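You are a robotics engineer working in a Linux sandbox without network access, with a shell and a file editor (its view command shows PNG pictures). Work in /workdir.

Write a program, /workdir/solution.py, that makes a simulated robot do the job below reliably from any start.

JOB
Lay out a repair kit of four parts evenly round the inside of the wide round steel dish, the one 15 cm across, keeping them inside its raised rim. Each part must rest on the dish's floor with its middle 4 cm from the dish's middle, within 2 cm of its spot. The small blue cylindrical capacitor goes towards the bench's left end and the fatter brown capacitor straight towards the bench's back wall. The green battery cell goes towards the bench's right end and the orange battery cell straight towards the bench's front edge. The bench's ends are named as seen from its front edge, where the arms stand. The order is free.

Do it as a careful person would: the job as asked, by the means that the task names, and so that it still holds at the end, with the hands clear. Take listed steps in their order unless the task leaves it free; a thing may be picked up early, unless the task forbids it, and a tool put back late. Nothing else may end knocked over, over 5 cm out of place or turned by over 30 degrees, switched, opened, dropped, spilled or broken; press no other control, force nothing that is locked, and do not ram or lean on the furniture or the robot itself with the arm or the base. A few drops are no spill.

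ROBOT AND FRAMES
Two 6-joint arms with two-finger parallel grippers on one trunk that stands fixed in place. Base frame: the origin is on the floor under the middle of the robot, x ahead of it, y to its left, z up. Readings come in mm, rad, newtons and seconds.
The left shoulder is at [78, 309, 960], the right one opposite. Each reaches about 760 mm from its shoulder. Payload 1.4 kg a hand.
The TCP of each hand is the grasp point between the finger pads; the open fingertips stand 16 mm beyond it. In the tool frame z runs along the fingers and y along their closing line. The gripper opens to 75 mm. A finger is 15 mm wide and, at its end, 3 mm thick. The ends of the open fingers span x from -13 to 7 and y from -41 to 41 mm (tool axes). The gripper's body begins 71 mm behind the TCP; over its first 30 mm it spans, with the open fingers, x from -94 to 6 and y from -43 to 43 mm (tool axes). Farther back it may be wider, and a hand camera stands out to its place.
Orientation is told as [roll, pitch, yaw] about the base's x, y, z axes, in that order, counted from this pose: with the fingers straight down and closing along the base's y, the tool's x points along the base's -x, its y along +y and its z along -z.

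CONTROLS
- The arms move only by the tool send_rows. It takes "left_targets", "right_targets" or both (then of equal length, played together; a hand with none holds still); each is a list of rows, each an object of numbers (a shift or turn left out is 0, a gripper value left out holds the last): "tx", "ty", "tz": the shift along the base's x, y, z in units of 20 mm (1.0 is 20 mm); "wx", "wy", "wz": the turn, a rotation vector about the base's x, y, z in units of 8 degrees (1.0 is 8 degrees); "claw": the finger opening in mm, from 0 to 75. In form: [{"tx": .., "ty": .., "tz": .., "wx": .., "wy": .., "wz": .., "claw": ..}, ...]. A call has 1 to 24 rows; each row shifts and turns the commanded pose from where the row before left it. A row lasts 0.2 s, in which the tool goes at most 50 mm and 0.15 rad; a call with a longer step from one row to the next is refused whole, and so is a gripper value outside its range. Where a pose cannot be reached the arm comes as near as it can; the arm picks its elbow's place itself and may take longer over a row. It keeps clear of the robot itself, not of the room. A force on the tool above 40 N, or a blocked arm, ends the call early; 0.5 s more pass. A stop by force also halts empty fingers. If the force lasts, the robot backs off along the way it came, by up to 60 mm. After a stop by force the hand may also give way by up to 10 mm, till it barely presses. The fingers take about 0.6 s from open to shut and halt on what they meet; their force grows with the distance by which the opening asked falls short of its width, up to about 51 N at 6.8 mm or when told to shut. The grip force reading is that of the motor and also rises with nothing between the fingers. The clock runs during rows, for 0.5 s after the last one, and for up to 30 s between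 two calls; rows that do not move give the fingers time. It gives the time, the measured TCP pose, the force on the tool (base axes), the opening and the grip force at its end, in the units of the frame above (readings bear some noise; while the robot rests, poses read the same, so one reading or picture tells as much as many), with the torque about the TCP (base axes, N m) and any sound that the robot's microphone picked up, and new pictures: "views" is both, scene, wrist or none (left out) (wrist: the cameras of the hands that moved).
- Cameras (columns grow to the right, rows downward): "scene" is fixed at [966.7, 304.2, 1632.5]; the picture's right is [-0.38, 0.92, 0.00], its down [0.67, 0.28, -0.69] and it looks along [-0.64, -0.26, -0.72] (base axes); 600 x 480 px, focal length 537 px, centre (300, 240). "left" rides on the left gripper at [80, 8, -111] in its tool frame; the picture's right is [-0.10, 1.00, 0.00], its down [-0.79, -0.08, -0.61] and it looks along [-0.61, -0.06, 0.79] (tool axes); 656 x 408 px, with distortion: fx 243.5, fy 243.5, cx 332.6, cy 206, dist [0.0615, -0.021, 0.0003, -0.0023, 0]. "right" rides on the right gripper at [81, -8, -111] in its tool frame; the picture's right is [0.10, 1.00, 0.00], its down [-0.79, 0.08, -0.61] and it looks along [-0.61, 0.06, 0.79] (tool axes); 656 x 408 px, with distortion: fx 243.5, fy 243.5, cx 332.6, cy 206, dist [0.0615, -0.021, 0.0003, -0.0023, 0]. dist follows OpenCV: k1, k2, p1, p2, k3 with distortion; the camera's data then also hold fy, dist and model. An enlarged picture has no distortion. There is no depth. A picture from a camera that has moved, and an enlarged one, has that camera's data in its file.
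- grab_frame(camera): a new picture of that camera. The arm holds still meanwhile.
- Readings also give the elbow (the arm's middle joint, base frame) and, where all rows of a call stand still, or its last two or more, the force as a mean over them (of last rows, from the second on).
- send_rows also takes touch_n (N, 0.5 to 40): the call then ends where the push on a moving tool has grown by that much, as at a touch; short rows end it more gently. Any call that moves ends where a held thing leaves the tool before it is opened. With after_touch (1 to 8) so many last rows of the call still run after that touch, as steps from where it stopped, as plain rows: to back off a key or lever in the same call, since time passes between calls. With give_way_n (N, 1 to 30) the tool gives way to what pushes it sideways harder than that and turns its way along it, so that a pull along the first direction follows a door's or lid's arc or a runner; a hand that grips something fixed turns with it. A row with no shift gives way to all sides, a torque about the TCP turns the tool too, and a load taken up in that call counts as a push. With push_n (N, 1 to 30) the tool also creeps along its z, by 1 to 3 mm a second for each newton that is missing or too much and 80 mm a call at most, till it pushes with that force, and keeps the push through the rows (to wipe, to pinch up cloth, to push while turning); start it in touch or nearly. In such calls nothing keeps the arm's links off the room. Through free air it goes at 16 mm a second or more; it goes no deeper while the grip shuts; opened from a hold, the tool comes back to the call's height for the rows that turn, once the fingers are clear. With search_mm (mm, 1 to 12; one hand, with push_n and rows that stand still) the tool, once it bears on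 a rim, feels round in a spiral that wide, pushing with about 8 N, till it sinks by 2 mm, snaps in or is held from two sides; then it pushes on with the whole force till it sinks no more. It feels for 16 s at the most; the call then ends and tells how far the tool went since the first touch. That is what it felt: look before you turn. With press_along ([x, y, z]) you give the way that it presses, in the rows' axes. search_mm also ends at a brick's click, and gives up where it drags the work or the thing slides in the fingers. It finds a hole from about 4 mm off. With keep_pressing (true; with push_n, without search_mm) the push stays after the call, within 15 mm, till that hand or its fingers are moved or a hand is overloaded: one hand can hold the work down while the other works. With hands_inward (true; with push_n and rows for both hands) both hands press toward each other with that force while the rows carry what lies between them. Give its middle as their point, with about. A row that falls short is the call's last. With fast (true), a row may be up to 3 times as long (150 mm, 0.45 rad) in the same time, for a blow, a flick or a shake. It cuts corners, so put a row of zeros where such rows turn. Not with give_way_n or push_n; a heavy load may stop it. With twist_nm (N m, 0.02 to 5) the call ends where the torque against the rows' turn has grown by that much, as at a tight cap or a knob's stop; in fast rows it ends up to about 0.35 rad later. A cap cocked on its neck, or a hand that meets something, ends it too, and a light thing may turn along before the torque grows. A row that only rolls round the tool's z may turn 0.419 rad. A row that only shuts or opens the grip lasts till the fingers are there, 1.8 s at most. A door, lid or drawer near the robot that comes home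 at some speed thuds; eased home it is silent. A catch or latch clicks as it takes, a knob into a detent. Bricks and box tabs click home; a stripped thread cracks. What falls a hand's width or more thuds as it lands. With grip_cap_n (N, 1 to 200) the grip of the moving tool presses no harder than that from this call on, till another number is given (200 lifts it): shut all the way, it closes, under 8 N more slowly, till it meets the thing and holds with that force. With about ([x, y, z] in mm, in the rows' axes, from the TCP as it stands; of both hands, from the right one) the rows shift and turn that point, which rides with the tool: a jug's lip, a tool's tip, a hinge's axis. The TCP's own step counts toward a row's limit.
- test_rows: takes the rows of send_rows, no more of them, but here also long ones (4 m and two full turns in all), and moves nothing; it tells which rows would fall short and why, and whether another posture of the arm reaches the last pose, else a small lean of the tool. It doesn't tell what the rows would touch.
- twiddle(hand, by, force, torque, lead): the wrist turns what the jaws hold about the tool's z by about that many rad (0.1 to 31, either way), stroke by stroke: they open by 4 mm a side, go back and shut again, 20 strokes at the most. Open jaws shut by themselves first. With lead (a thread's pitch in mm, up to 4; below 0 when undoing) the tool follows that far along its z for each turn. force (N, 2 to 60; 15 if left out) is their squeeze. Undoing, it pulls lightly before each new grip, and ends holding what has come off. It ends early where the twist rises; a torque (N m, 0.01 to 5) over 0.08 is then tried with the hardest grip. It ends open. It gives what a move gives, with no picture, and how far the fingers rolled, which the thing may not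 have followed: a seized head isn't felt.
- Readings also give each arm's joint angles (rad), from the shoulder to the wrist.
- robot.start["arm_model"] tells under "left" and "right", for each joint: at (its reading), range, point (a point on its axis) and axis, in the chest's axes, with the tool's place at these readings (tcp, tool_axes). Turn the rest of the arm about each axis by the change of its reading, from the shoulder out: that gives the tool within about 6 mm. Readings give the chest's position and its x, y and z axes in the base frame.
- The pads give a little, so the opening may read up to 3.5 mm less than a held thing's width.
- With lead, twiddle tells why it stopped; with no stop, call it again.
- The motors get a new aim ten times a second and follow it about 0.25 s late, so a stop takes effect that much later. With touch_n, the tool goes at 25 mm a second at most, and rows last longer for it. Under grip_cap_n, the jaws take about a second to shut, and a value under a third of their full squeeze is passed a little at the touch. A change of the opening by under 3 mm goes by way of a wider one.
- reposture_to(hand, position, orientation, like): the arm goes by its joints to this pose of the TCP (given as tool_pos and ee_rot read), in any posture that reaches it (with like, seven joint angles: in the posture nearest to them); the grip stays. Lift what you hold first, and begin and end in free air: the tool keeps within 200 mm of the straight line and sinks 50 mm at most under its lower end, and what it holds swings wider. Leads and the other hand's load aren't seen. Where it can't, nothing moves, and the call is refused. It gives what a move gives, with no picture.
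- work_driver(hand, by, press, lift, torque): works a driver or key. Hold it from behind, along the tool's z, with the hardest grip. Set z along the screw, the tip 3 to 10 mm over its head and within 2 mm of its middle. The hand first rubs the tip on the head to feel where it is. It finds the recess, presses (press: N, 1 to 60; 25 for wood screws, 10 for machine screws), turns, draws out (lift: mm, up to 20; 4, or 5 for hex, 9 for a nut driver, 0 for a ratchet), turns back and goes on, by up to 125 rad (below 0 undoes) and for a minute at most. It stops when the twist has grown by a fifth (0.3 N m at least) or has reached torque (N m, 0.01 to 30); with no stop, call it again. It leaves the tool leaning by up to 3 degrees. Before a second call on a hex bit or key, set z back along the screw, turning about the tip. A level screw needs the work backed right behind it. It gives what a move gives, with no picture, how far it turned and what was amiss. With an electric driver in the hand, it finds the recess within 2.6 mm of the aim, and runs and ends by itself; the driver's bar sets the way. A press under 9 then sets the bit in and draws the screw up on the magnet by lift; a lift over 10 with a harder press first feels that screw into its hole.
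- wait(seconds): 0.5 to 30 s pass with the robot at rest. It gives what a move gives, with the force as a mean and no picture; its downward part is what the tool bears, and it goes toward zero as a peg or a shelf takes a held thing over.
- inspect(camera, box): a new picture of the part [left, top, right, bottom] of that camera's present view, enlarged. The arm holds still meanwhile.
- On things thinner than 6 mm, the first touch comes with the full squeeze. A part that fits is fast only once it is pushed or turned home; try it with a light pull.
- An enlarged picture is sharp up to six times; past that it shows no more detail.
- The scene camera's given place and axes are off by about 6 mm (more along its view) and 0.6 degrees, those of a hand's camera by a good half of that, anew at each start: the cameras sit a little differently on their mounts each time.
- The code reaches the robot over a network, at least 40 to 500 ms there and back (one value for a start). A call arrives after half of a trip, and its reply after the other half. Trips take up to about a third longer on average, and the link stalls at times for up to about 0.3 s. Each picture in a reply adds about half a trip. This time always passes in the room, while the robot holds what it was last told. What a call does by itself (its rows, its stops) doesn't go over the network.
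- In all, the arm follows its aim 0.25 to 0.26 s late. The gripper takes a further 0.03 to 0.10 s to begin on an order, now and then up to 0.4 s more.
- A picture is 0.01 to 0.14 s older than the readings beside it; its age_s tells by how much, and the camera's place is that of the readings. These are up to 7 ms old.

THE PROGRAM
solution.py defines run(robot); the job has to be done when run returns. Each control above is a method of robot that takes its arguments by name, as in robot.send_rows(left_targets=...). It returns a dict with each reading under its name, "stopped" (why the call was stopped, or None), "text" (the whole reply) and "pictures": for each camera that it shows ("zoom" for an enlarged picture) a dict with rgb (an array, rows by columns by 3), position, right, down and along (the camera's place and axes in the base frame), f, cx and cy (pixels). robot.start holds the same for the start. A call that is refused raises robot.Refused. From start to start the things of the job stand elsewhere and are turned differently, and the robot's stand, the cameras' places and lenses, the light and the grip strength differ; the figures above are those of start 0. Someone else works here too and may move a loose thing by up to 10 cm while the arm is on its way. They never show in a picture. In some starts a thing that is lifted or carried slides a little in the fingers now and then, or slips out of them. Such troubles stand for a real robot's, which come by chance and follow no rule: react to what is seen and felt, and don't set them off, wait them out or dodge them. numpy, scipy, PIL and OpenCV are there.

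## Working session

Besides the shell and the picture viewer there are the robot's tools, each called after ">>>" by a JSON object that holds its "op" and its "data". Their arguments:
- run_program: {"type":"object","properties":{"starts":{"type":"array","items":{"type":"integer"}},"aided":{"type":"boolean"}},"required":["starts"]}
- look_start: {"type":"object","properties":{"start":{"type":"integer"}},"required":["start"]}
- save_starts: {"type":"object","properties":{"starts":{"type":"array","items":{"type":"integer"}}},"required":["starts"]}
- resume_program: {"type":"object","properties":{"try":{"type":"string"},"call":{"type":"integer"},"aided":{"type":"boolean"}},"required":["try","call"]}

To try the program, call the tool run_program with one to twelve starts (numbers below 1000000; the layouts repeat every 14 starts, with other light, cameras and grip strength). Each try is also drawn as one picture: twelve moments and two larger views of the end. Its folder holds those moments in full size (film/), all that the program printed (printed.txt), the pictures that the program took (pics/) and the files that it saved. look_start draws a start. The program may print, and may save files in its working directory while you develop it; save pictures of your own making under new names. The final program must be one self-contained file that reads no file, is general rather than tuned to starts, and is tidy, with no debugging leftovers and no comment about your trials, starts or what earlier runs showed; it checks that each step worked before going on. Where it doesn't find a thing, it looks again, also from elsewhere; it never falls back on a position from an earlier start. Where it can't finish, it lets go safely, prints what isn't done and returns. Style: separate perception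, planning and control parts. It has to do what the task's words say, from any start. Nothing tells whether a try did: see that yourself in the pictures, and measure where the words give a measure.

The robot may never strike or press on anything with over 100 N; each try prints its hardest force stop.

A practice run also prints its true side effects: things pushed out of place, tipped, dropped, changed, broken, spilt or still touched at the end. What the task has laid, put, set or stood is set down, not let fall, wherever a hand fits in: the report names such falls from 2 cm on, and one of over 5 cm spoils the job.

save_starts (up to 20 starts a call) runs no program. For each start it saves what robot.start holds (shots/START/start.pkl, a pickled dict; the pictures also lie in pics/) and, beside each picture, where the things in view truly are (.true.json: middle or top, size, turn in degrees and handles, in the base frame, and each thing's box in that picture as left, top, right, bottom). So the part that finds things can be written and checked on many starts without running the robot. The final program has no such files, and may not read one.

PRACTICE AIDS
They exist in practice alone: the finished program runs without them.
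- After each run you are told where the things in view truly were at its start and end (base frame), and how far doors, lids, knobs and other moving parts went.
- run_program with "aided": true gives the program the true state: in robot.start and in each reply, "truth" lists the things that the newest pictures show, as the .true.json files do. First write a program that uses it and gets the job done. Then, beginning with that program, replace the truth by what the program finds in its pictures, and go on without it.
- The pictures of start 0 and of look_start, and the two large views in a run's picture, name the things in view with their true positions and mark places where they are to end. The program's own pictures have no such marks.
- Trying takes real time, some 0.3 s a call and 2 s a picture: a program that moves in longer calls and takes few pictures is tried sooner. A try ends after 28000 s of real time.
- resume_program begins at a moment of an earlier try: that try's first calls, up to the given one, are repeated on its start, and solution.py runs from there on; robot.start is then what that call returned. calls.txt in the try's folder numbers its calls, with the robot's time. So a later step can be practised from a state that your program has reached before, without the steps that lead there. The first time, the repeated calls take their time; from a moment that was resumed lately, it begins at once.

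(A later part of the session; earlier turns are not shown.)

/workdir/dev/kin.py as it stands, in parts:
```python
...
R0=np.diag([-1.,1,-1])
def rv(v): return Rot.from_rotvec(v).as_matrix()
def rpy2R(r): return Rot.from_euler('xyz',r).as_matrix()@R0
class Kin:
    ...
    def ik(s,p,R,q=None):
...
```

View /workdir/dev/a.png

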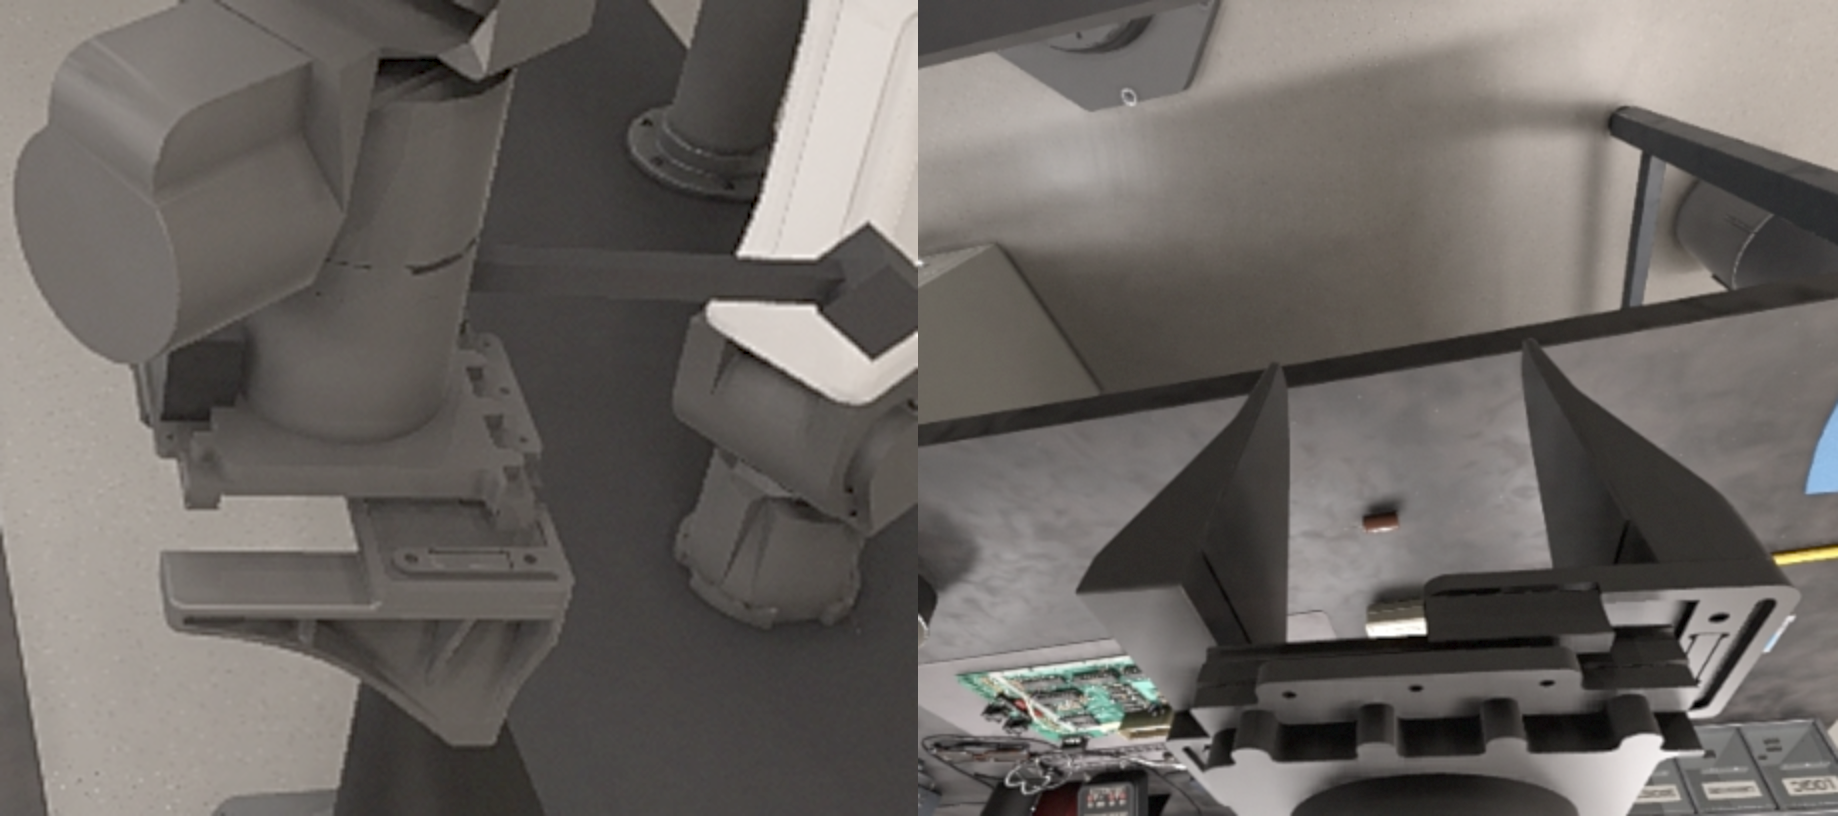

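```bash
cd /workdir; cat > dev/lib0.py <<'E'
import pickle,time
LOG=[]
def keep(tag,r):
    LOG.append((tag,r))
    pickle.dump(LOG,open('log.pkl','wb'))
class Arm:
    def __init__(s,robot,side):
        s.robot=robot;s.side=side;s.k=Kin(robot.start,side)
        s.read(robot.start); s.cp=s.p.copy(); s.cR=s.R.copy()
    def read(s,r):
        s.r=r
        s.p=np.array(r[s.side+'_tool_pos']); s.R=rpy2R(r[s.side+'_ee_rot']); s.q=np.array(r[s.side+'_joint angles'])
    def go(s,p=None,R=None,claw=None,step=35,hold=0,**kw):
        p=s.cp if p is None else np.array(p,float); R=s.cR if R is None else R
        d=p-s.cp; w=Rot.from_matrix(R@s.cR.T).as_rotvec()
        n=int(max(1,np.ceil(np.linalg.norm(d)/step),np.ceil(np.linalg.norm(w)/0.14)))
        row=dict(zip(['tx','ty','tz','wx','wy','wz'],map(float,np.r_[d/n/20,w/n/np.radians(8)])))
        if claw is not None: row['claw']=claw
        rows=[row]*n+[{'tx':0.}]*hold
        while rows:
            r=s.robot.send_rows(**{s.side+'_targets':rows[:24]},**kw); rows=rows[24:]
        s.cp=p;s.cR=R; s.read(r)
        print(s.side,'t',r['time_s'],'cmd',np.round(p,1),'err',np.round(s.p-p,1),'rot',np.round(np.degrees(Rot.from_matrix(s.R@R.T).as_rotvec()),2),'F',r[s.side+'_force'],'open',r[s.side+'_opening'],r[s.side+'_gripper_force'],r['stopped'])
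        return r
def proj(c,P):
    d=np.array(P,float)-c['position']; z=d@c['along']
    return np.stack([c['cx']+c['f']*(d@c['right'])/z,c['cy']+c['f']*(d@c['down'])/z],-1)
def zoom(robot,cam,uv,w,h=None):
    h=h or w*0.8
    return robot.inspect(camera=cam,box=[int(uv[0]-w/2),int(uv[1]-h/2),int(uv[0]+w/2),int(uv[1]+h/2)])
E
cat > dev/e1.py <<'E'
def run(robot):
    import os; print(os.getcwd())
    sc=robot.start['pictures']['scene']
    for t in robot.start['truth']:
        print(t if isinstance(t,str) else (t['name'],t['centre']))
    for P,w in (([499,-81,871],110),([491,282,856],50),([519,393,858],50),([468,-274,857],50),([596,-253,857],50)):
        r=zoom(robot,'scene',proj(sc,P),w); keep('z',r)
    print(r['text']); print({k:(v if k!='rgb' else v.shape) for k,v in r['pictures']['zoom'].items()})
    L=Arm(robot,'left')
    L.go(L.cp)
    L.go(L.cp)
    L.go(L.cp+[0,0,30])
    L.go(L.cp)
    r=L.go(L.cp+[0,0,-30]); print(r['text'])
    P=np.array([300,470,1040.])
    v=P-sc['position']; v/=np.linalg.norm(v)
    # tool y along the view
    for name in ('y','x'):
        z=np.array([0,0,-1.]); z=z-v*(z@v); z/=np.linalg.norm(z)
        if name=='y':
            y=-v; x=np.cross(y,z)
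        else:
            x=-v; y=np.cross(z,x)
        R=np.c_[x,y,z]
        print(name,L.k.ik(P,R,L.q))
        for claw in (75,0):
            L.go(P,R,claw=claw,hold=3)
            r=zoom(robot,'scene',proj(sc,L.p+L.R@[-30,0,-35]),240); keep(name+str(claw),r)
            if name=='y':
                r=robot.grab_frame(camera='left'); keep('hand'+str(claw),r)
E
cat dev/kin.py dev/lib0.py dev/e1.py > solution.py
```

```text
(no output)
```

>>> {"op": "run_program", "data": {"starts": [1], "aided": true}}

```text
start 1: the program ran to its end; ended at 20 s after 20 calls; force stops 0; side effects: none; picture: runs/002_start1/film.png
truly, at the start (base frame, mm): capacitor middle [491.0, 282.0, 856.0], turned -90.0 degrees; steel parts dish middle [499.0, -81.0, 871.0], turned -90.0 degrees; capacitor middle [519.0, 393.0, 858.0], turned -90.0 degrees; battery cell middle [468.0, -274.0, 857.0], turned -90.0 degrees; battery cell middle [596.0, -253.0, 857.0], turned -90.0 degrees; windowed chip middle [653.0, 528.0, 859.0], turned -92.0 degrees; tester socket lever middle [685.0, 440.0, 901.0], turned to 0.0 degrees (shut 0.0, open 85.0); chip tray middle [672.0, 550.0, 854.0], turned -90.0 degrees
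truly, at the end (base frame, mm): capacitor middle [491.0, 282.0, 856.0], turned -90.0 degrees; steel parts dish middle [499.0, -81.0, 871.0], turned -90.0 degrees; capacitor middle [519.0, 393.0, 858.0], turned -90.0 degrees; battery cell middle [468.0, -274.0, 857.0], turned -90.0 degrees; battery cell middle [596.0, -253.0, 857.0], turned -90.0 degrees; windowed chip middle [653.0, 528.0, 859.0], turned -92.0 degrees; tester socket lever middle [685.0, 440.0, 901.0], turned to 0.0 degrees (shut 0.0, open 85.0); spare memory chip middle [652.0, 585.0, 858.0], turned -95.0 degrees; chip tray middle [672.0, 550.0, 854.0], turned -90.0 degrees; test key middle [692.0, 380.0, 878.0], slid to -0.0 (shut 0.0, open 2.0); windowed chip middle [691.0, 528.0, 859.0], turned -87.0 degrees; blue wiping cloth middle [473.0, 828.0, 851.0]; spare memory chip middle [692.0, 585.0, 858.0], turned -86.0 degrees; memory chip tester middle [718.0, 410.0, 872.0], turned -90.0 degrees
truly, parts that move: tester socket lever turns from 0 (shut) to 85 (open) degrees: 0 at the start, 0 to 0 on the way, 0 at the end; test key slides from 0 (shut) to 2 (open) mm: -0 at the start, -0 to -0 on the way, -0 at the end
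59.0])
('tester socket lever', [685.0, 440.0, 901.0])
('chip tray', [672.0, 550.0, 854.0])
12.00 times; it has an f, cx and cy of its own
{'position': array([ 459.8,  838.4, 1439.1]), 'right': array([-0.997 ,  0.0775,  0.    ]), 'down': array([ 0.045 ,  0.5785, -0.8144]), 'along': array([-0.0631, -0.812 , -0.5803]), 'f': 6883.5, 'cx': 1560.0, 'cy': 1104.0, 'age_s': 0.087, 'rgb': (480, 600, 3)}
left t 3.1 cmd [ 268.   454.6 1019.7] err [0. 0. 0.] rot [0. 0. 0.] F [-0.1, 1.3, 0.3] open 75.3 0.1 None
left t 4.1 cmd [ 268.   454.6 1019.7] err [0. 0. 0.] rot [0. 0. 0.] F [0.1, 1.0, 1.0] open 75.3 0.1 None
left t 5.1 cmd [ 268.   454.6 1049.7] err [ -1.1  -1.  -15.7] rot [ 0.12 -0.11  0.  ] F [-4.7, -3.7, -5.0] open 75.3 0.1 None
left t 6.1 cmd [ 268.   454.6 1049.7] err [ -1.   -0.8 -15.7] rot [ 0.12 -0.11  0.  ] F [-2.2, -1.7, -2.5] open 75.3 0.0 None
left t 7.1 cmd [ 268.   454.6 1019.7] err [  1.4   0.5 -16.5] rot [-0.12  0.29  0.  ] F [2.3, 1.4, 3.3] open 75.3 0.0 None
time_s: 7.1
left_tool_pos: [269.4, 455.1, 1003.2]
left_ee_rot: [0.012, 0.005, 0.005]
left_force: [2.3, 1.4, 3.3]
left_ft_torque: [-0.02, 0.08, 0.0]
left_opening: 75.3
left_gripper_force: 0.0
left_joint angles: [-0.545, 0.096, 0.0, 1.634, 1.41, 1.583, -0.539]
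left_elbow: [98.3, 323.8, 1223.2]
right_tool_pos: [254.7, -99.8, 1022.1]
right_ee_rot: [-0.002, -0.003, 0.007]
right_force: [-0.6, 0.1, 0.1]
right_ft_torque: [0.01, -0.01, -0.02]
right_opening: 75.1
right_gripper_force: 0.0
right_joint angles: [0.7, 0.162, 0.0, 1.482, 1.496, 1.574, 0.693]
right_elbow: [110.1, -256.8, 1222.0]
left joints allow a turn about the tool's z of: [1.571, -2.793]
chest position: [-0.1, 0.2, 960.0]
chest axes: [[1.0, 0.0, 0.0], [0.0, 1.0, 0.0], [0.0, 0.0, 1.0]]
y (array([-0.18835767, -0.26931129,  0.        ,  2.04819224,  0.85260266,
        2.19360802, -0.76500528]), np.float64(0.1998757877735108))
left t 9.9 cmd [ 300.  470. 1040.] err [  1.6   0.  -16.5] rot [-0.56  0.05  0.24] F [2.8, 0.5, 1.4] open 75.3 0.0 None
left t 13.2 cmd [ 300.  470. 1040.] err [  1.6  -0.1 -16.6] rot [-0.56  0.05  0.24] F [2.2, 0.3, 0.2] open 0.0 39.1 None
x (array([-0.17644789, -0.48899584,  0.        ,  2.3091558 ,  0.81956365,
        2.19922364, -2.05949   ]), np.float64(53.82822456947259))
left t 17.1 cmd [ 300.  470. 1040.] err [  2.4  -1.7 -15.4] rot [-4.35 -9.82 10.57] F [1.3, -0.4, 1.1] open 75.1 0.1 None
left t 19.5 cmd [ 300.  470. 1040.] err [  1.1  -1.5 -16. ] rot [-4.32 -9.74 10.76] F [2.0, -1.2, 0.1] open 0.0 42.6 None
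```

```bash
cd /workdir; ls runs/002_start1 runs/002_start1/pics | head -60; head -c 600 runs/002_start1/printed.txt; cat runs/002_start1/calls.txt | head -8 | cut -c1-200; python3 -c "
import pickle,cv2,numpy as np
L=pickle.load(open('runs/002_start1/log.pkl','rb'))
ims=[list(r['pictures'].values())[0]['rgb'][:,:,::-1] for t,r in L]
print([(t,i.shape) for (t,r),i in zip(L,ims)])
cv2.imwrite('dev/a.png',np.vstack([np.hstack(ims[:3]),np.hstack(ims[3:5]+[ims[0]*0])]))
g=lambda a:(255*(a/255.)**0.6).astype('uint8')
cv2.imwrite('dev/b.png',g(np.vstack([np.hstack([ims[5],ims[7],cv2.resize(ims[6],(600,480))]),np.hstack([ims[9],ims[10],cv2.resize(ims[8],(600,480))])])))
"
```

```text
runs/002_start1:
calls.txt
film
film.png
log.pkl
pics
printed.txt
solution.py

runs/002_start1/pics:
000_left.json
000_left.png
000_right.json
000_right.png
000_scene.json
000_scene.png
001_zoom.json
001_zoom.png
002_zoom.json
002_zoom.png
003_zoom.json
003_zoom.png
004_zoom.json
004_zoom.png
005_zoom.json
005_zoom.png
013_zoom.json
013_zoom.png
014_left.json
014_left.png
017_zoom.json
017_zoom.png
018_left.json
018_left.png
021_zoom.json
021_zoom.png
023_zoom.json
023_zoom.png
/workdir/runs/002_start1
('capacitor', [491.0, 282.0, 856.0])
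('steel parts dish', [499.0, -81.0, 871.0])
('capacitor', [519.0, 393.0, 858.0])
('battery cell', [468.0, -274.0, 857.0])
('battery cell', [596.0, -253.0, 857.0])
('windowed chip', [653.0, 528.0, 859.0])
('tester socket lever', [685.0, 440.0, 901.0])
('chip tray', [672.0, 550.0, 854.0])
12.00 times; it has an f, cx and cy of its own
{'position': array([ 459.8,  838.4, 1439.1]), 'right': array([-0.997 ,  0.0775,  0.    ]), 'down': array([ 0.045 ,  0.5785, -0.8144]), 'along': array([-0.0631, -0.812 , -0.5803]), 'f': 6883.5, 'cx': 15601 0.3 s inspect
2 0.7 s inspect
3 1.1 s inspect
4 1.5 s inspect
5 2.0 s inspect
6 3.1 s send_rows
7 4.1 s send_rows
8 5.1 s send_rows
[('z', (480, 600, 3)), ('z', (480, 600, 3)), ('z', (480, 600, 3)), ('z', (480, 600, 3)), ('z', (480, 600, 3)), ('y75', (480, 600, 3)), ('hand75', (408, 656, 3)), ('y0', (480, 600, 3)), ('hand0', (408, 656, 3)), ('x75', (480, 600, 3)), ('x0', (480, 600, 3))]
```

View /workdir/dev/a.png

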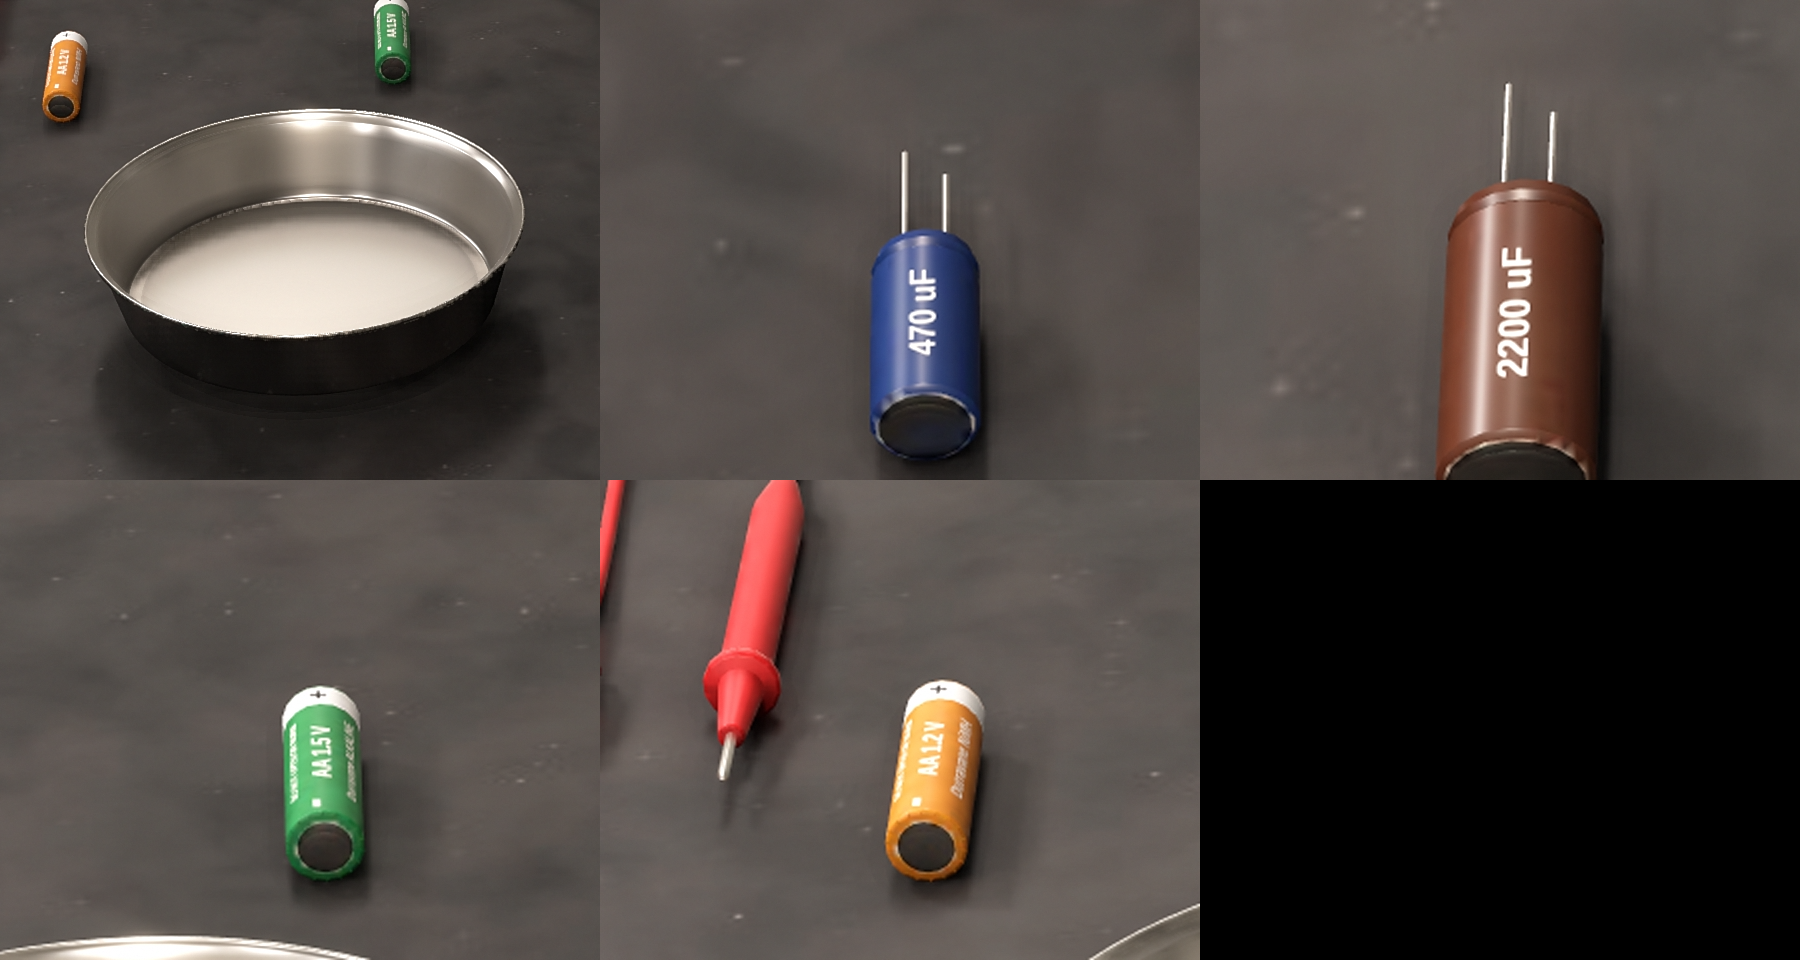

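View /workdir/dev/b.png

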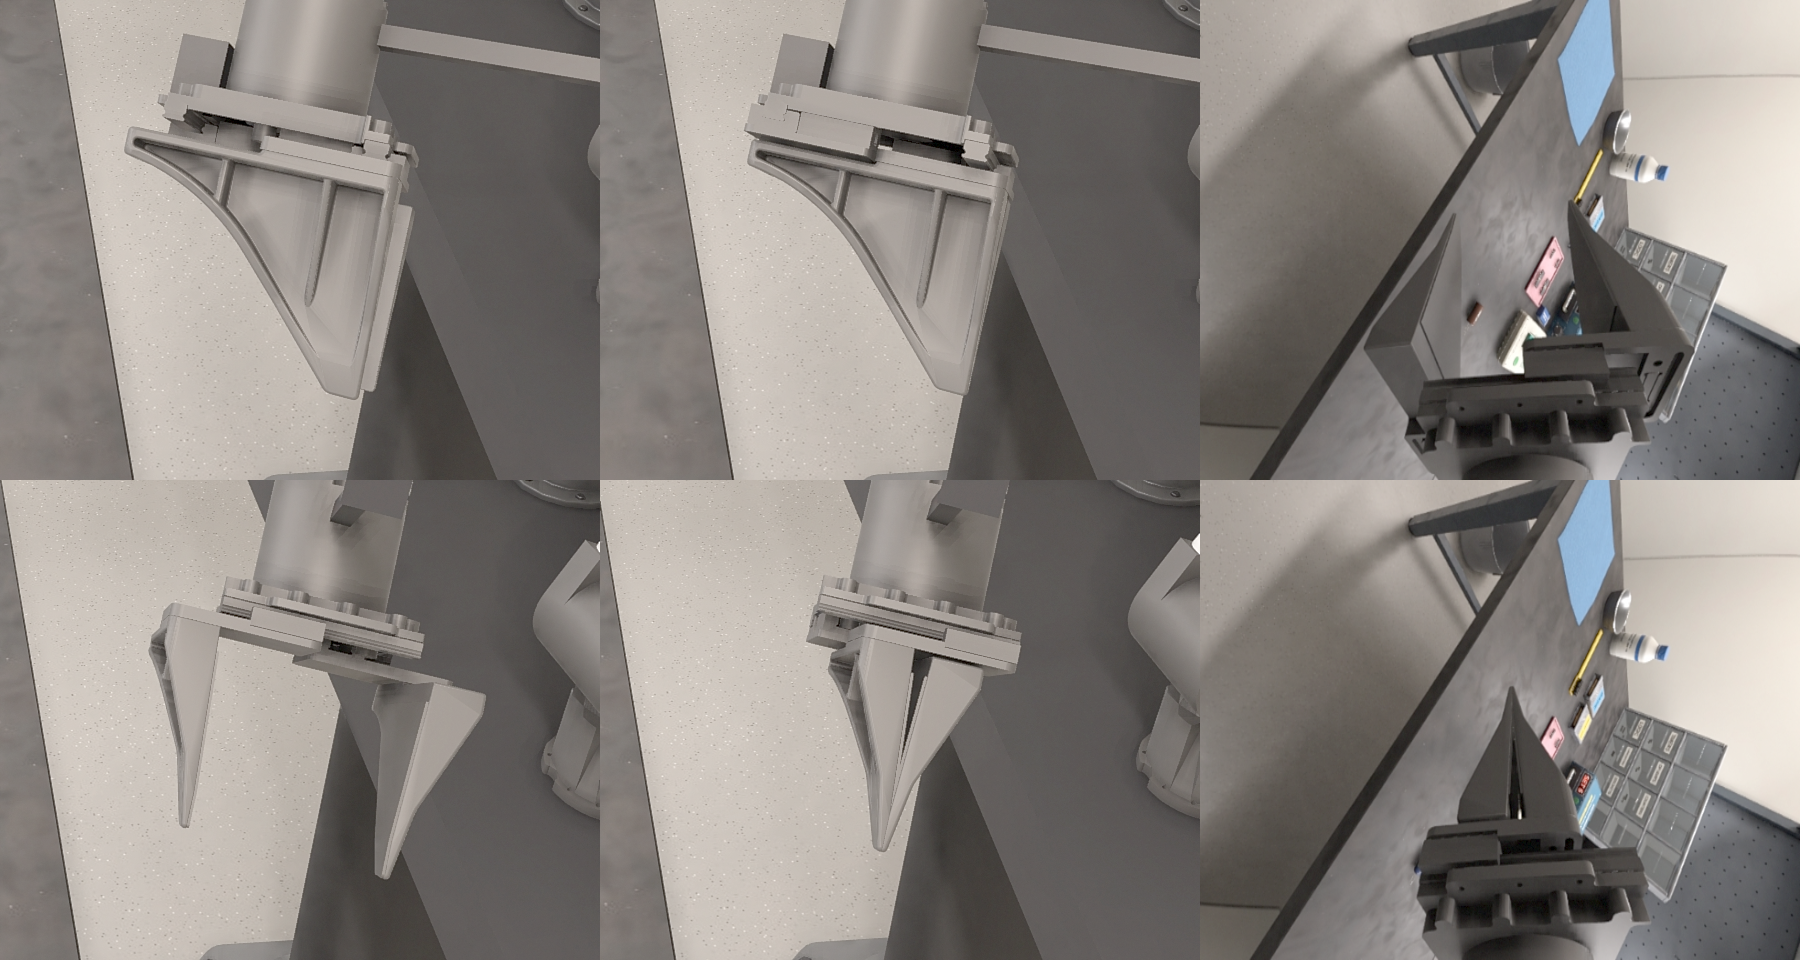

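```bash
cd /workdir; cat > dev/e2.py <<'E'
def hand(az,al,be=0):
    # az: direction of the camera side; al lean about the closing line; be tilt about the part axis
    az,al,be=np.radians([az,al,be])
    return rv([0,0,az-np.pi])@rv([be,0,0])@rv([0,-al,0])@R0
def run(robot):
    T=robot.start['truth']
    print(T[0])
    D=[np.array(t['centre']) for t in T if 'dish' in t['name']][0]
    for side,sg,nm in (('left',1,'capacitor'),('right',-1,'battery cell')):
        A=Arm(robot,side); home=(A.p.copy(),A.R.copy())
        base=np.array([60,300*sg])
        def go(p,R,claw,tag):
            p=np.array(p,float)
            for extra in range(0,40,3):
                u=p[:2]-base; u/=np.linalg.norm(u)
                R2=rv(np.radians(extra)*np.array([u[1],-u[0],0]))@R
                q,e=A.k.ik(p+[0,0,25],R2,A.q)
                if e<1: break
            print(tag,'extra',extra,np.round(q,2))
            r=A.go(p+[0,0,16],R2,claw=claw,views='wrist'); r['cmd']=(A.cp,A.cR); keep(side+' '+tag,r); return r
        go(home[0],home[1],0,'home')
        for t in T:
            if t['name']==nm:
                P=np.array(t['centre'])
                r=go(P+[0,0,110],hand(90*sg,25),30,'part110')
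                r=go(P+[0,0,70],hand(90*sg,25),30,'part70')
                r=go(P+[0,0,40],hand(90*sg,25),30,'part40')
                c=r['pictures'][side]
                r=zoom(robot,side,proj(c,P),120,75); keep(side+' zoom',r)
                r=go(P+[0,0,110],hand(90*sg,25),30,'part110')
        print(r['truth'])
        for az,al,off in ((90*sg,25,[40,0,0]),(135*sg,30,[0,0,0]),(180,30,[0,40*sg,0]),(150*sg,10,[0,0,0])):
            go(D+off+[0,0,110],hand(az,al),14,'dish110')
            go(D+off+[0,0,65],hand(az,al),14,'dish65')
            go(D+off+[0,0,110],hand(az,al),14,'dish110')
        go([280,300*sg,1030],R0,75,'park')
E
cat dev/kin.py dev/lib0.py dev/e2.py > solution.py
```

```text
(no output)
```

>>> {"op": "run_program", "data": {"starts": [2], "aided": true}}

```text
start 2: the program ran to its end; ended at 76 s after 48 calls; force stops 0; side effects: none; picture: runs/003_start2/film.png
truly, at the start (base frame, mm): capacitor middle [531.0, 266.0, 856.0], turned -90.0 degrees; steel parts dish middle [509.0, 93.0, 871.0], turned -90.0 degrees; capacitor middle [591.0, 318.0, 858.0], turned -90.0 degrees; battery cell middle [428.0, -263.0, 857.0], turned -90.0 degrees; battery cell middle [603.0, -262.0, 857.0], turned -90.0 degrees; blue wiping cloth middle [474.0, 828.0, 851.0]; windowed chip middle [653.0, 528.0, 859.0], turned -92.0 degrees
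truly, at the end (base frame, mm): capacitor middle [531.0, 266.0, 856.0], turned -90.0 degrees; steel parts dish middle [548.0, 141.0, 871.0], turned -92.0 degrees; capacitor middle [591.0, 318.0, 858.0], turned -90.0 degrees; battery cell middle [428.0, -263.0, 857.0], turned -90.0 degrees; battery cell middle [603.0, -262.0, 857.0], turned -90.0 degrees; red test probe middle [634.0, -316.0, 856.0], turned -90.0 degrees; red banana plug middle [666.0, -295.0, 855.0], turned 63.0 degrees
truly, parts that move: test key slides from 0 (shut) to 2 (open) mm: -0 at the start, -0 to -0 on the way, -0 at the end; tester socket lever turns from 0 (shut) to 85 (open) degrees: 0 at the start, 0 to 0 on the way, 0 at the end; colour trimmer turns from 0 (shut) to 240 (open) degrees: 40 at the start, 40 to 40 on the way, 40 at the end
tilt': 0, 'foot_top_z': [858.0, 865.0]}, {'name': 'soldering iron cord', 'centre': [802.0, -507.0, 858.0], 'corners': [[935.0, -455.0, 870.0], [762.0, -403.0, 887.0], [754.0, -577.0, 852.0], [807.0, -599.0, 852.0]], 'top_z': 892.0}]
dish110 extra 30 [ 0.63  0.95  0.    0.54  0.86  1.2  -0.88]
right t 53.1 cmd [549.  93. 997.] err [0.9 0.  5.7] rot [ 0.3  -0.66  0.36] F [-9.1, -7.6, -3.4] open 14.2 0.0 None
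dish65 extra 24 [ 0.63  1.16  0.    0.24  1.05  1.21 -0.88]
right t 54.7 cmd [549.  93. 952.] err [ 1.9  0.  10.4] rot [ 0.99 -1.17  0.15] F [-2.7, -1.2, -1.2] open 14.2 0.0 None
dish110 extra 30 [ 0.63  0.95  0.    0.53  0.86  1.2  -0.88]
right t 56.7 cmd [549.  93. 997.] err [  0.6  -1.9 -11.7] rot [-1.13  0.92 -0.13] F [13.5, 8.9, 3.0] open 14.2 0.0 None
dish110 extra 12 [ 0.71  1.    0.    0.36  1.05  1.53 -0.06]
right t 58.9 cmd [509.  93. 997.] err [ 1.1 -0.4  4.6] rot [ 0.32 -0.45  0.17] F [-9.0, -7.0, -3.8] open 14.2 0.0 None
dish65 extra 9 [ 0.71  0.95  0.    0.61  0.9   1.53 -0.06]
right t 60.3 cmd [509.  93. 952.] err [ 0.4  0.5 -6.4] rot [-0.3   0.38 -0.01] F [6.5, 4.0, 1.2] open 14.2 0.0 None
dish110 extra 12 [ 0.71  0.99  0.    0.37  1.05  1.53 -0.06]
right t 61.6 cmd [509.  93. 997.] err [ 0.8  0.4 10.7] rot [ 0.83 -1.07 -0.08] F [-7.9, -7.3, -3.2] open 14.2 0.1 None
dish110 extra 12 [0.72 0.9  0.   0.52 1.1  1.92 0.64]
right t 63.8 cmd [509.  53. 997.] err [ 0.9 -0.2  7.5] rot [ 0.54 -0.66  0.6 ] F [-6.8, -7.4, -4.4] open 14.2 0.1 None
dish65 extra 6 [0.72 1.05 0.   0.38 1.2  1.91 0.65]
right t 65.0 cmd [509.  53. 952.] err [ 0.4 -0.7  2.3] rot [ 0.25 -0.03  0.01] F [0.4, 1.2, 0.5] open 14.2 0.0 None
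dish110 extra 12 [0.72 0.9  0.   0.52 1.1  1.92 0.64]
right t 66.4 cmd [509.  53. 997.] err [ 0.2  0.3 -0.8] rot [0.02 0.36 0.03] F [6.7, 6.8, 3.4] open 14.2 0.1 None
dish110 extra 33 [0.71 0.92 0.   0.53 0.95 1.6  0.19]
right t 68.5 cmd [509.  93. 997.] err [-0.7  0.1  8.9] rot [ 0.64 -0.67 -0.25] F [-2.9, -1.2, 0.0] open 14.2 0.0 None
dish65 extra 27 [0.71 1.09 0.   0.33 1.08 1.6  0.19]
right t 70.1 cmd [509.  93. 952.] err [ 1.2  2.8 11. ] rot [ 0.92 -1.26 -0.17] F [-6.7, -6.2, -1.2] open 14.2 0.0 None
dish110 extra 33 [0.71 0.92 0.   0.53 0.95 1.6  0.19]
right t 71.8 cmd [509.  93. 997.] err [ 0.2  1.  -3.4] rot [-0.36  0.5  -0.02] F [3.8, 3.6, 1.8] open 14.2 0.1 None
park extra 6 [-0.   -0.08  0.    1.59  1.53  1.57 -0.  ]
right t 75.4 cmd [ 280. -300. 1046.] err [2.5 1.1 0.2] rot [-0.   -0.13 -0.11] F [2.6, 0.7, 2.0] open 75.0 0.0 None
```

```bash
cd /workdir; cut -c1-170 runs/003_start2/printed.txt | head -62; python3 -c "
import pickle,cv2,numpy as np
L=pickle.load(open('runs/003_start2/log.pkl','rb'))
ims=[]
for t,r in L:
    im=list(r['pictures'].values())[0]['rgb'][:,:,::-1].copy()
    im=cv2.resize(im,(656,408))
    cv2.putText(im,t,(5,20),0,0.7,(0,255,255),2); ims.append(im)
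    print(t,[(x['centre'],x.get('box')) for x in r['truth'] if 'dish' in x['name']])
s=[0,1,3,4,8,9,12,15,18]
cv2.imwrite('dev/a.png',np.vstack([np.hstack([ims[i] for i in s[k:k+3]]) for k in (0,3,6)]))
" | head -26
```

```text
{'name': 'capacitor', 'centre': [531.0, 266.0, 856.0], 'size': [43.0, 12.0, 12.0], 'yaw': -90.0, 'tilt': 0, 'foot_top_z': [850.0, 862.0]}
home extra 3 [-0.67  0.06  0.    1.5   1.52  1.59 -0.66]
left t 1.4 cmd [ 244.3  484.  1035.3] err [ 0.   0.3 -4.2] rot [-0.56  0.76  0.02] F [0.2, 0.8, -1.7] open 0.0 42.4 None
part110 extra 9 [ 0.    0.7   0.    0.83  1.45  1.12 -1.57]
left t 4.7 cmd [531. 266. 982.] err [-2.3  3.   5. ] rot [0.28 0.01 0.43] F [-7.7, -0.3, -3.5] open 29.9 0.1 None
part70 extra 3 [ 0.01  0.81  0.    0.8   1.48  1.13 -1.56]
left t 5.8 cmd [531. 266. 942.] err [-1.2  1.7  4.8] rot [-0.04 -0.53  0.27] F [-8.9, 0.4, -2.4] open 29.9 0.1 None
part40 extra 0 [ 0.01  0.86  0.    0.82  1.46  1.13 -1.56]
left t 6.9 cmd [531. 266. 912.] err [0.3 1.  4. ] rot [-0.21 -0.47  0.15] F [7.7, 1.3, 2.5] open 29.9 0.1 None
part110 extra 9 [ 0.    0.7   0.    0.83  1.45  1.12 -1.57]
left t 8.4 cmd [531. 266. 982.] err [-0.6  1.7 -5.6] rot [0.26 0.58 0.16] F [-2.5, -0.8, -1.9] open 29.9 0.1 None
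part110 extra 18 [-0.1   0.95  0.    0.4   1.52  1.12 -1.68]
left t 10.0 cmd [591. 318. 984.] err [-4.8 -0.3 -2.1] rot [0.18 1.22 0.54] F [1.5, 0.3, 0.5] open 29.9 0.1 None
part70 extra 15 [-0.1   0.93  0.    0.6   1.4   1.12 -1.68]
left t 11.5 cmd [591. 318. 944.] err [-0.9  0.5  7.3] rot [ 0.3  -0.77  0.33] F [-13.4, -2.7, -3.5] open 29.9 0.0 None
part40 extra 12 [-0.09  0.98  0.    0.61  1.38  1.12 -1.67]
left t 12.6 cmd [591. 318. 914.] err [-0.4 -0.6  4.8] rot [ 0.13 -0.51  0.18] F [-13.0, -1.6, -4.0] open 29.9 0.1 None
part110 extra 18 [-0.1   0.95  0.    0.4   1.52  1.12 -1.68]
left t 14.2 cmd [591. 318. 984.] err [ -1.5   0.  -10.2] rot [0.25 1.74 0.2 ] F [1.4, 0.8, -0.7] open 29.9 0.0 None
[{'name': 'capacitor', 'centre': [531.0, 266.0, 856.0], 'size': [43.0, 12.0, 12.0], 'yaw': -90.0, 'tilt': 0, 'foot_top_z': [850.0, 862.0]}, {'name': 'steel parts dish', '
dish110 extra 15 [ 0.34  0.81  0.    0.63  1.28  1.15 -1.19]
left t 16.5 cmd [549.  93. 997.] err [-1.5  0.9  3.9] rot [-0.09 -0.35 -0.29] F [-6.8, 2.4, -2.1] open 14.0 0.1 None
dish65 extra 9 [ 0.34  0.92  0.    0.57  1.33  1.15 -1.19]
left t 17.8 cmd [549.  93. 952.] err [-0.3  0.2  6.2] rot [-0.12 -0.33 -0.19] F [-11.6, 3.3, -3.1] open 14.0 0.0 None
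dish110 extra 15 [ 0.34  0.81  0.    0.62  1.29  1.15 -1.19]
left t 19.1 cmd [549.  93. 997.] err [ 1.2  0.3 -8.2] rot [ 0.4   0.79 -0.06] F [-3.9, 1.4, -3.0] open 14.0 0.0 None
dish110 extra 0 [ 0.4   0.62  0.    0.95  1.09  1.38 -0.34]
left t 21.1 cmd [509.  93. 997.] err [ 1.6  0.4 -4.6] rot [ 0.16  0.37 -0.29] F [12.1, -3.4, 4.6] open 14.0 0.0 None
dish65 extra 0 [ 0.4   0.58  0.    1.18  0.89  1.38 -0.34]
left t 22.2 cmd [509.  93. 952.] err [ 0.6  0.1 -4.1] rot [ 0.2   0.34 -0.26] F [9.9, -3.2, 2.4] open 14.0 0.0 None
dish110 extra 0 [ 0.4   0.62  0.    0.94  1.09  1.38 -0.34]
left t 23.3 cmd [509.  93. 997.] err [-0.5  0.8 -2.6] rot [ 0.13 -0.01 -0.26] F [-3.6, 1.7, -2.6] open 14.0 0.0 None
dish110 extra 0 [0.39 0.54 0.   1.07 1.04 1.76 0.34]
left t 25.3 cmd [509. 133. 997.] err [ 0.2 -1.  -4.5] rot [-0.1   0.61 -0.4 ] F [4.4, -2.9, 2.0] open 14.0 0.1 None
dish65 extra 0 [0.39 0.51 0.   1.29 0.85 1.76 0.34]
left t 26.4 cmd [509. 133. 952.] err [-0.3 -0.5 -2.5] rot [ 0.1   0.49 -0.34] F [8.0, -3.1, 1.9] open 14.0 0.0 None
dish110 extra 0 [0.39 0.54 0.   1.08 1.04 1.76 0.34]
left t 27.7 cmd [509. 133. 997.] err [-1.9 -0.6 -3.3] rot [ 0.1   0.38 -0.34] F [-5.5, 3.0, -4.7] open 14.0 0.1 None
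dish110 extra 12 [ 0.43  0.85  0.    0.5   1.4   1.56 -0.09]
left t 29.6 cmd [509.  93. 997.] err [1.2 2.1 6.5] rot [-0.3  -0.68  0.39] F [8.6, -2.7, 3.9] open 14.0 0.0 None
dish65 extra 6 [ 0.43  0.95  0.    0.49  1.42  1.56 -0.09]
left t 31.1 cmd [509.  93. 952.] err [-0.1  0.6  5.1] rot [ 0.08 -0.52  0.32] F [-11.4, 5.8, -3.9] open 14.0 0.1 None
dish110 extra 12 [ 0.43  0.85  0.    0.5   1.4   1.56 -0.09]
left t 32.4 cmd [509.  93. 997.] err [ 0.6 -0.4 -8.4] rot [0.54 0.88 0.26] F [-1.7, 1.5, -2.6] open 14.0 0.0 None
park extra 6 [ 0.   -0.08  0.    1.59  1.53  1.57  0.  ]
left t 35.0 cmd [ 280.  300. 1046.] err [ 3.7 -0.8  0.2] rot [ 0.17 -0.42  0.25] F [4.1, -1.4, 3.3] open 75.2 0.0 None
home extra 6 [0.75 0.21 0.   1.32 1.51 1.56 0.75]
right t 36.5 cmd [ 266.2  -64.  1038.1] err [ 0.6  0.8 -1.1] rot [-0.61  0.24 -0.26] F [1.6, 3.2, 2.9] open 0.0 41.7 None
part110 extra 0 [ 0.02  0.38  0.    1.32  1.44  1.13 -1.55]
right t 39.6 cmd [ 428. -263.  983.] err [-0.9  0.3  0. ] rot [-0.48 -0.16 -0.29] F [-4.6, 1.4, -1.7] open 30.1 0.0 None
part70 extra 0 [ 0.02  0.37  0.    1.48  1.28  1.13 -1.55]
right t 40.8 cmd [ 428. -263.  943.] err [1.1 0.  2.8] rot [-0.54 -0.47 -0.32] F [1.2, 1.2, 1.8] open 30.1 0.1 None
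part40 extra 0 [ 0.02  0.38  0.    1.59  1.16  1.13 -1.55]
right t 41.7 cmd [ 428. -263.  913.] err [ 1.2 -0.2  4.6] rot [-0.54 -0.57 -0.37] F [-0.1, 1.5, 2.6] open 30.1 0.0 None
part110 extra 0 [ 0.02  0.38  0.    1.32  1.44  1.13 -1.55]
right t 43.3 cmd [ 428. -263.  983.] err [-0.5  0.4 -1.7] rot [-0.48  0.37 -0.22] F [-5.9, 0.2, -2.8] open 30.1 0.0 None
part110 extra 21 [ 0.01  0.85  0.    0.63  1.29  1.11 -1.56]
right t 45.5 cmd [ 603. -262.  983.] err [-1.2  1.3  3.3] rot [-0.42 -0.38 -0.16] F [-12.9, -0.1, -3.6] open 30.1 0.0 None
part70 extra 15 [ 0.01  0.99  0.    0.49  1.4   1.12 -1.56]
right t 46.9 cmd [ 603. -262.  943.] err [0.  0.8 1.1] rot [-0.23 -0.23 -0.15] F [-10.9, 0.7, -3.8] open 30.1 0.0 None
part40 extra 12 [ 0.01  1.05  0.    0.49  1.39  1.12 -1.56]
right t 48.0 cmd [ 603. -262.  913.] err [0.2 1.1 5.3] rot [-0.09 -0.67 -0.16] F [-12.6, 0.1, -2.3] open 30.1 0.1 None
left home [([509.0, 93.0, 871.0], None)]
left part110 [([509.0, 93.0, 871.0], None)]
left part70 [([509.0, 93.0, 871.0], None)]
left part40 [([509.0, 93.0, 871.0], None)]
left zoom [([509.0, 93.0, 871.0], None)]
left part110 [([509.0, 93.0, 871.0], None)]
left part110 [([509.0, 93.0, 871.0], None)]
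left part70 [([509.0, 93.0, 871.0], None)]
left part40 [([509.0, 93.0, 871.0], None)]
left zoom [([509.0, 93.0, 871.0], None)]
left part110 [([509.0, 93.0, 871.0], None)]
left dish110 [([509.0, 93.0, 871.0], None)]
left dish65 [([509.0, 93.0, 871.0], None)]
left dish110 [([509.0, 93.0, 871.0], None)]
left dish110 [([509.0, 93.0, 871.0], None)]
left dish65 [([509.0, 93.0, 871.0], None)]
left dish110 [([509.0, 93.0, 871.0], None)]
left dish110 [([509.0, 93.0, 871.0], None)]
left dish65 [([509.0, 93.0, 871.0], None)]
left dish110 [([509.0, 93.0, 871.0], None)]
left dish110 [([509.0, 93.0, 871.0], None)]
left dish65 [([509.0, 93.0, 871.0], None)]
left dish110 [([509.0, 93.0, 871.0], None)]
left park [([509.0, 93.0, 871.0], None)]
right home [([509.0, 93.0, 871.0], None)]
right part110 [([509.0, 93.0, 871.0], None)]
```

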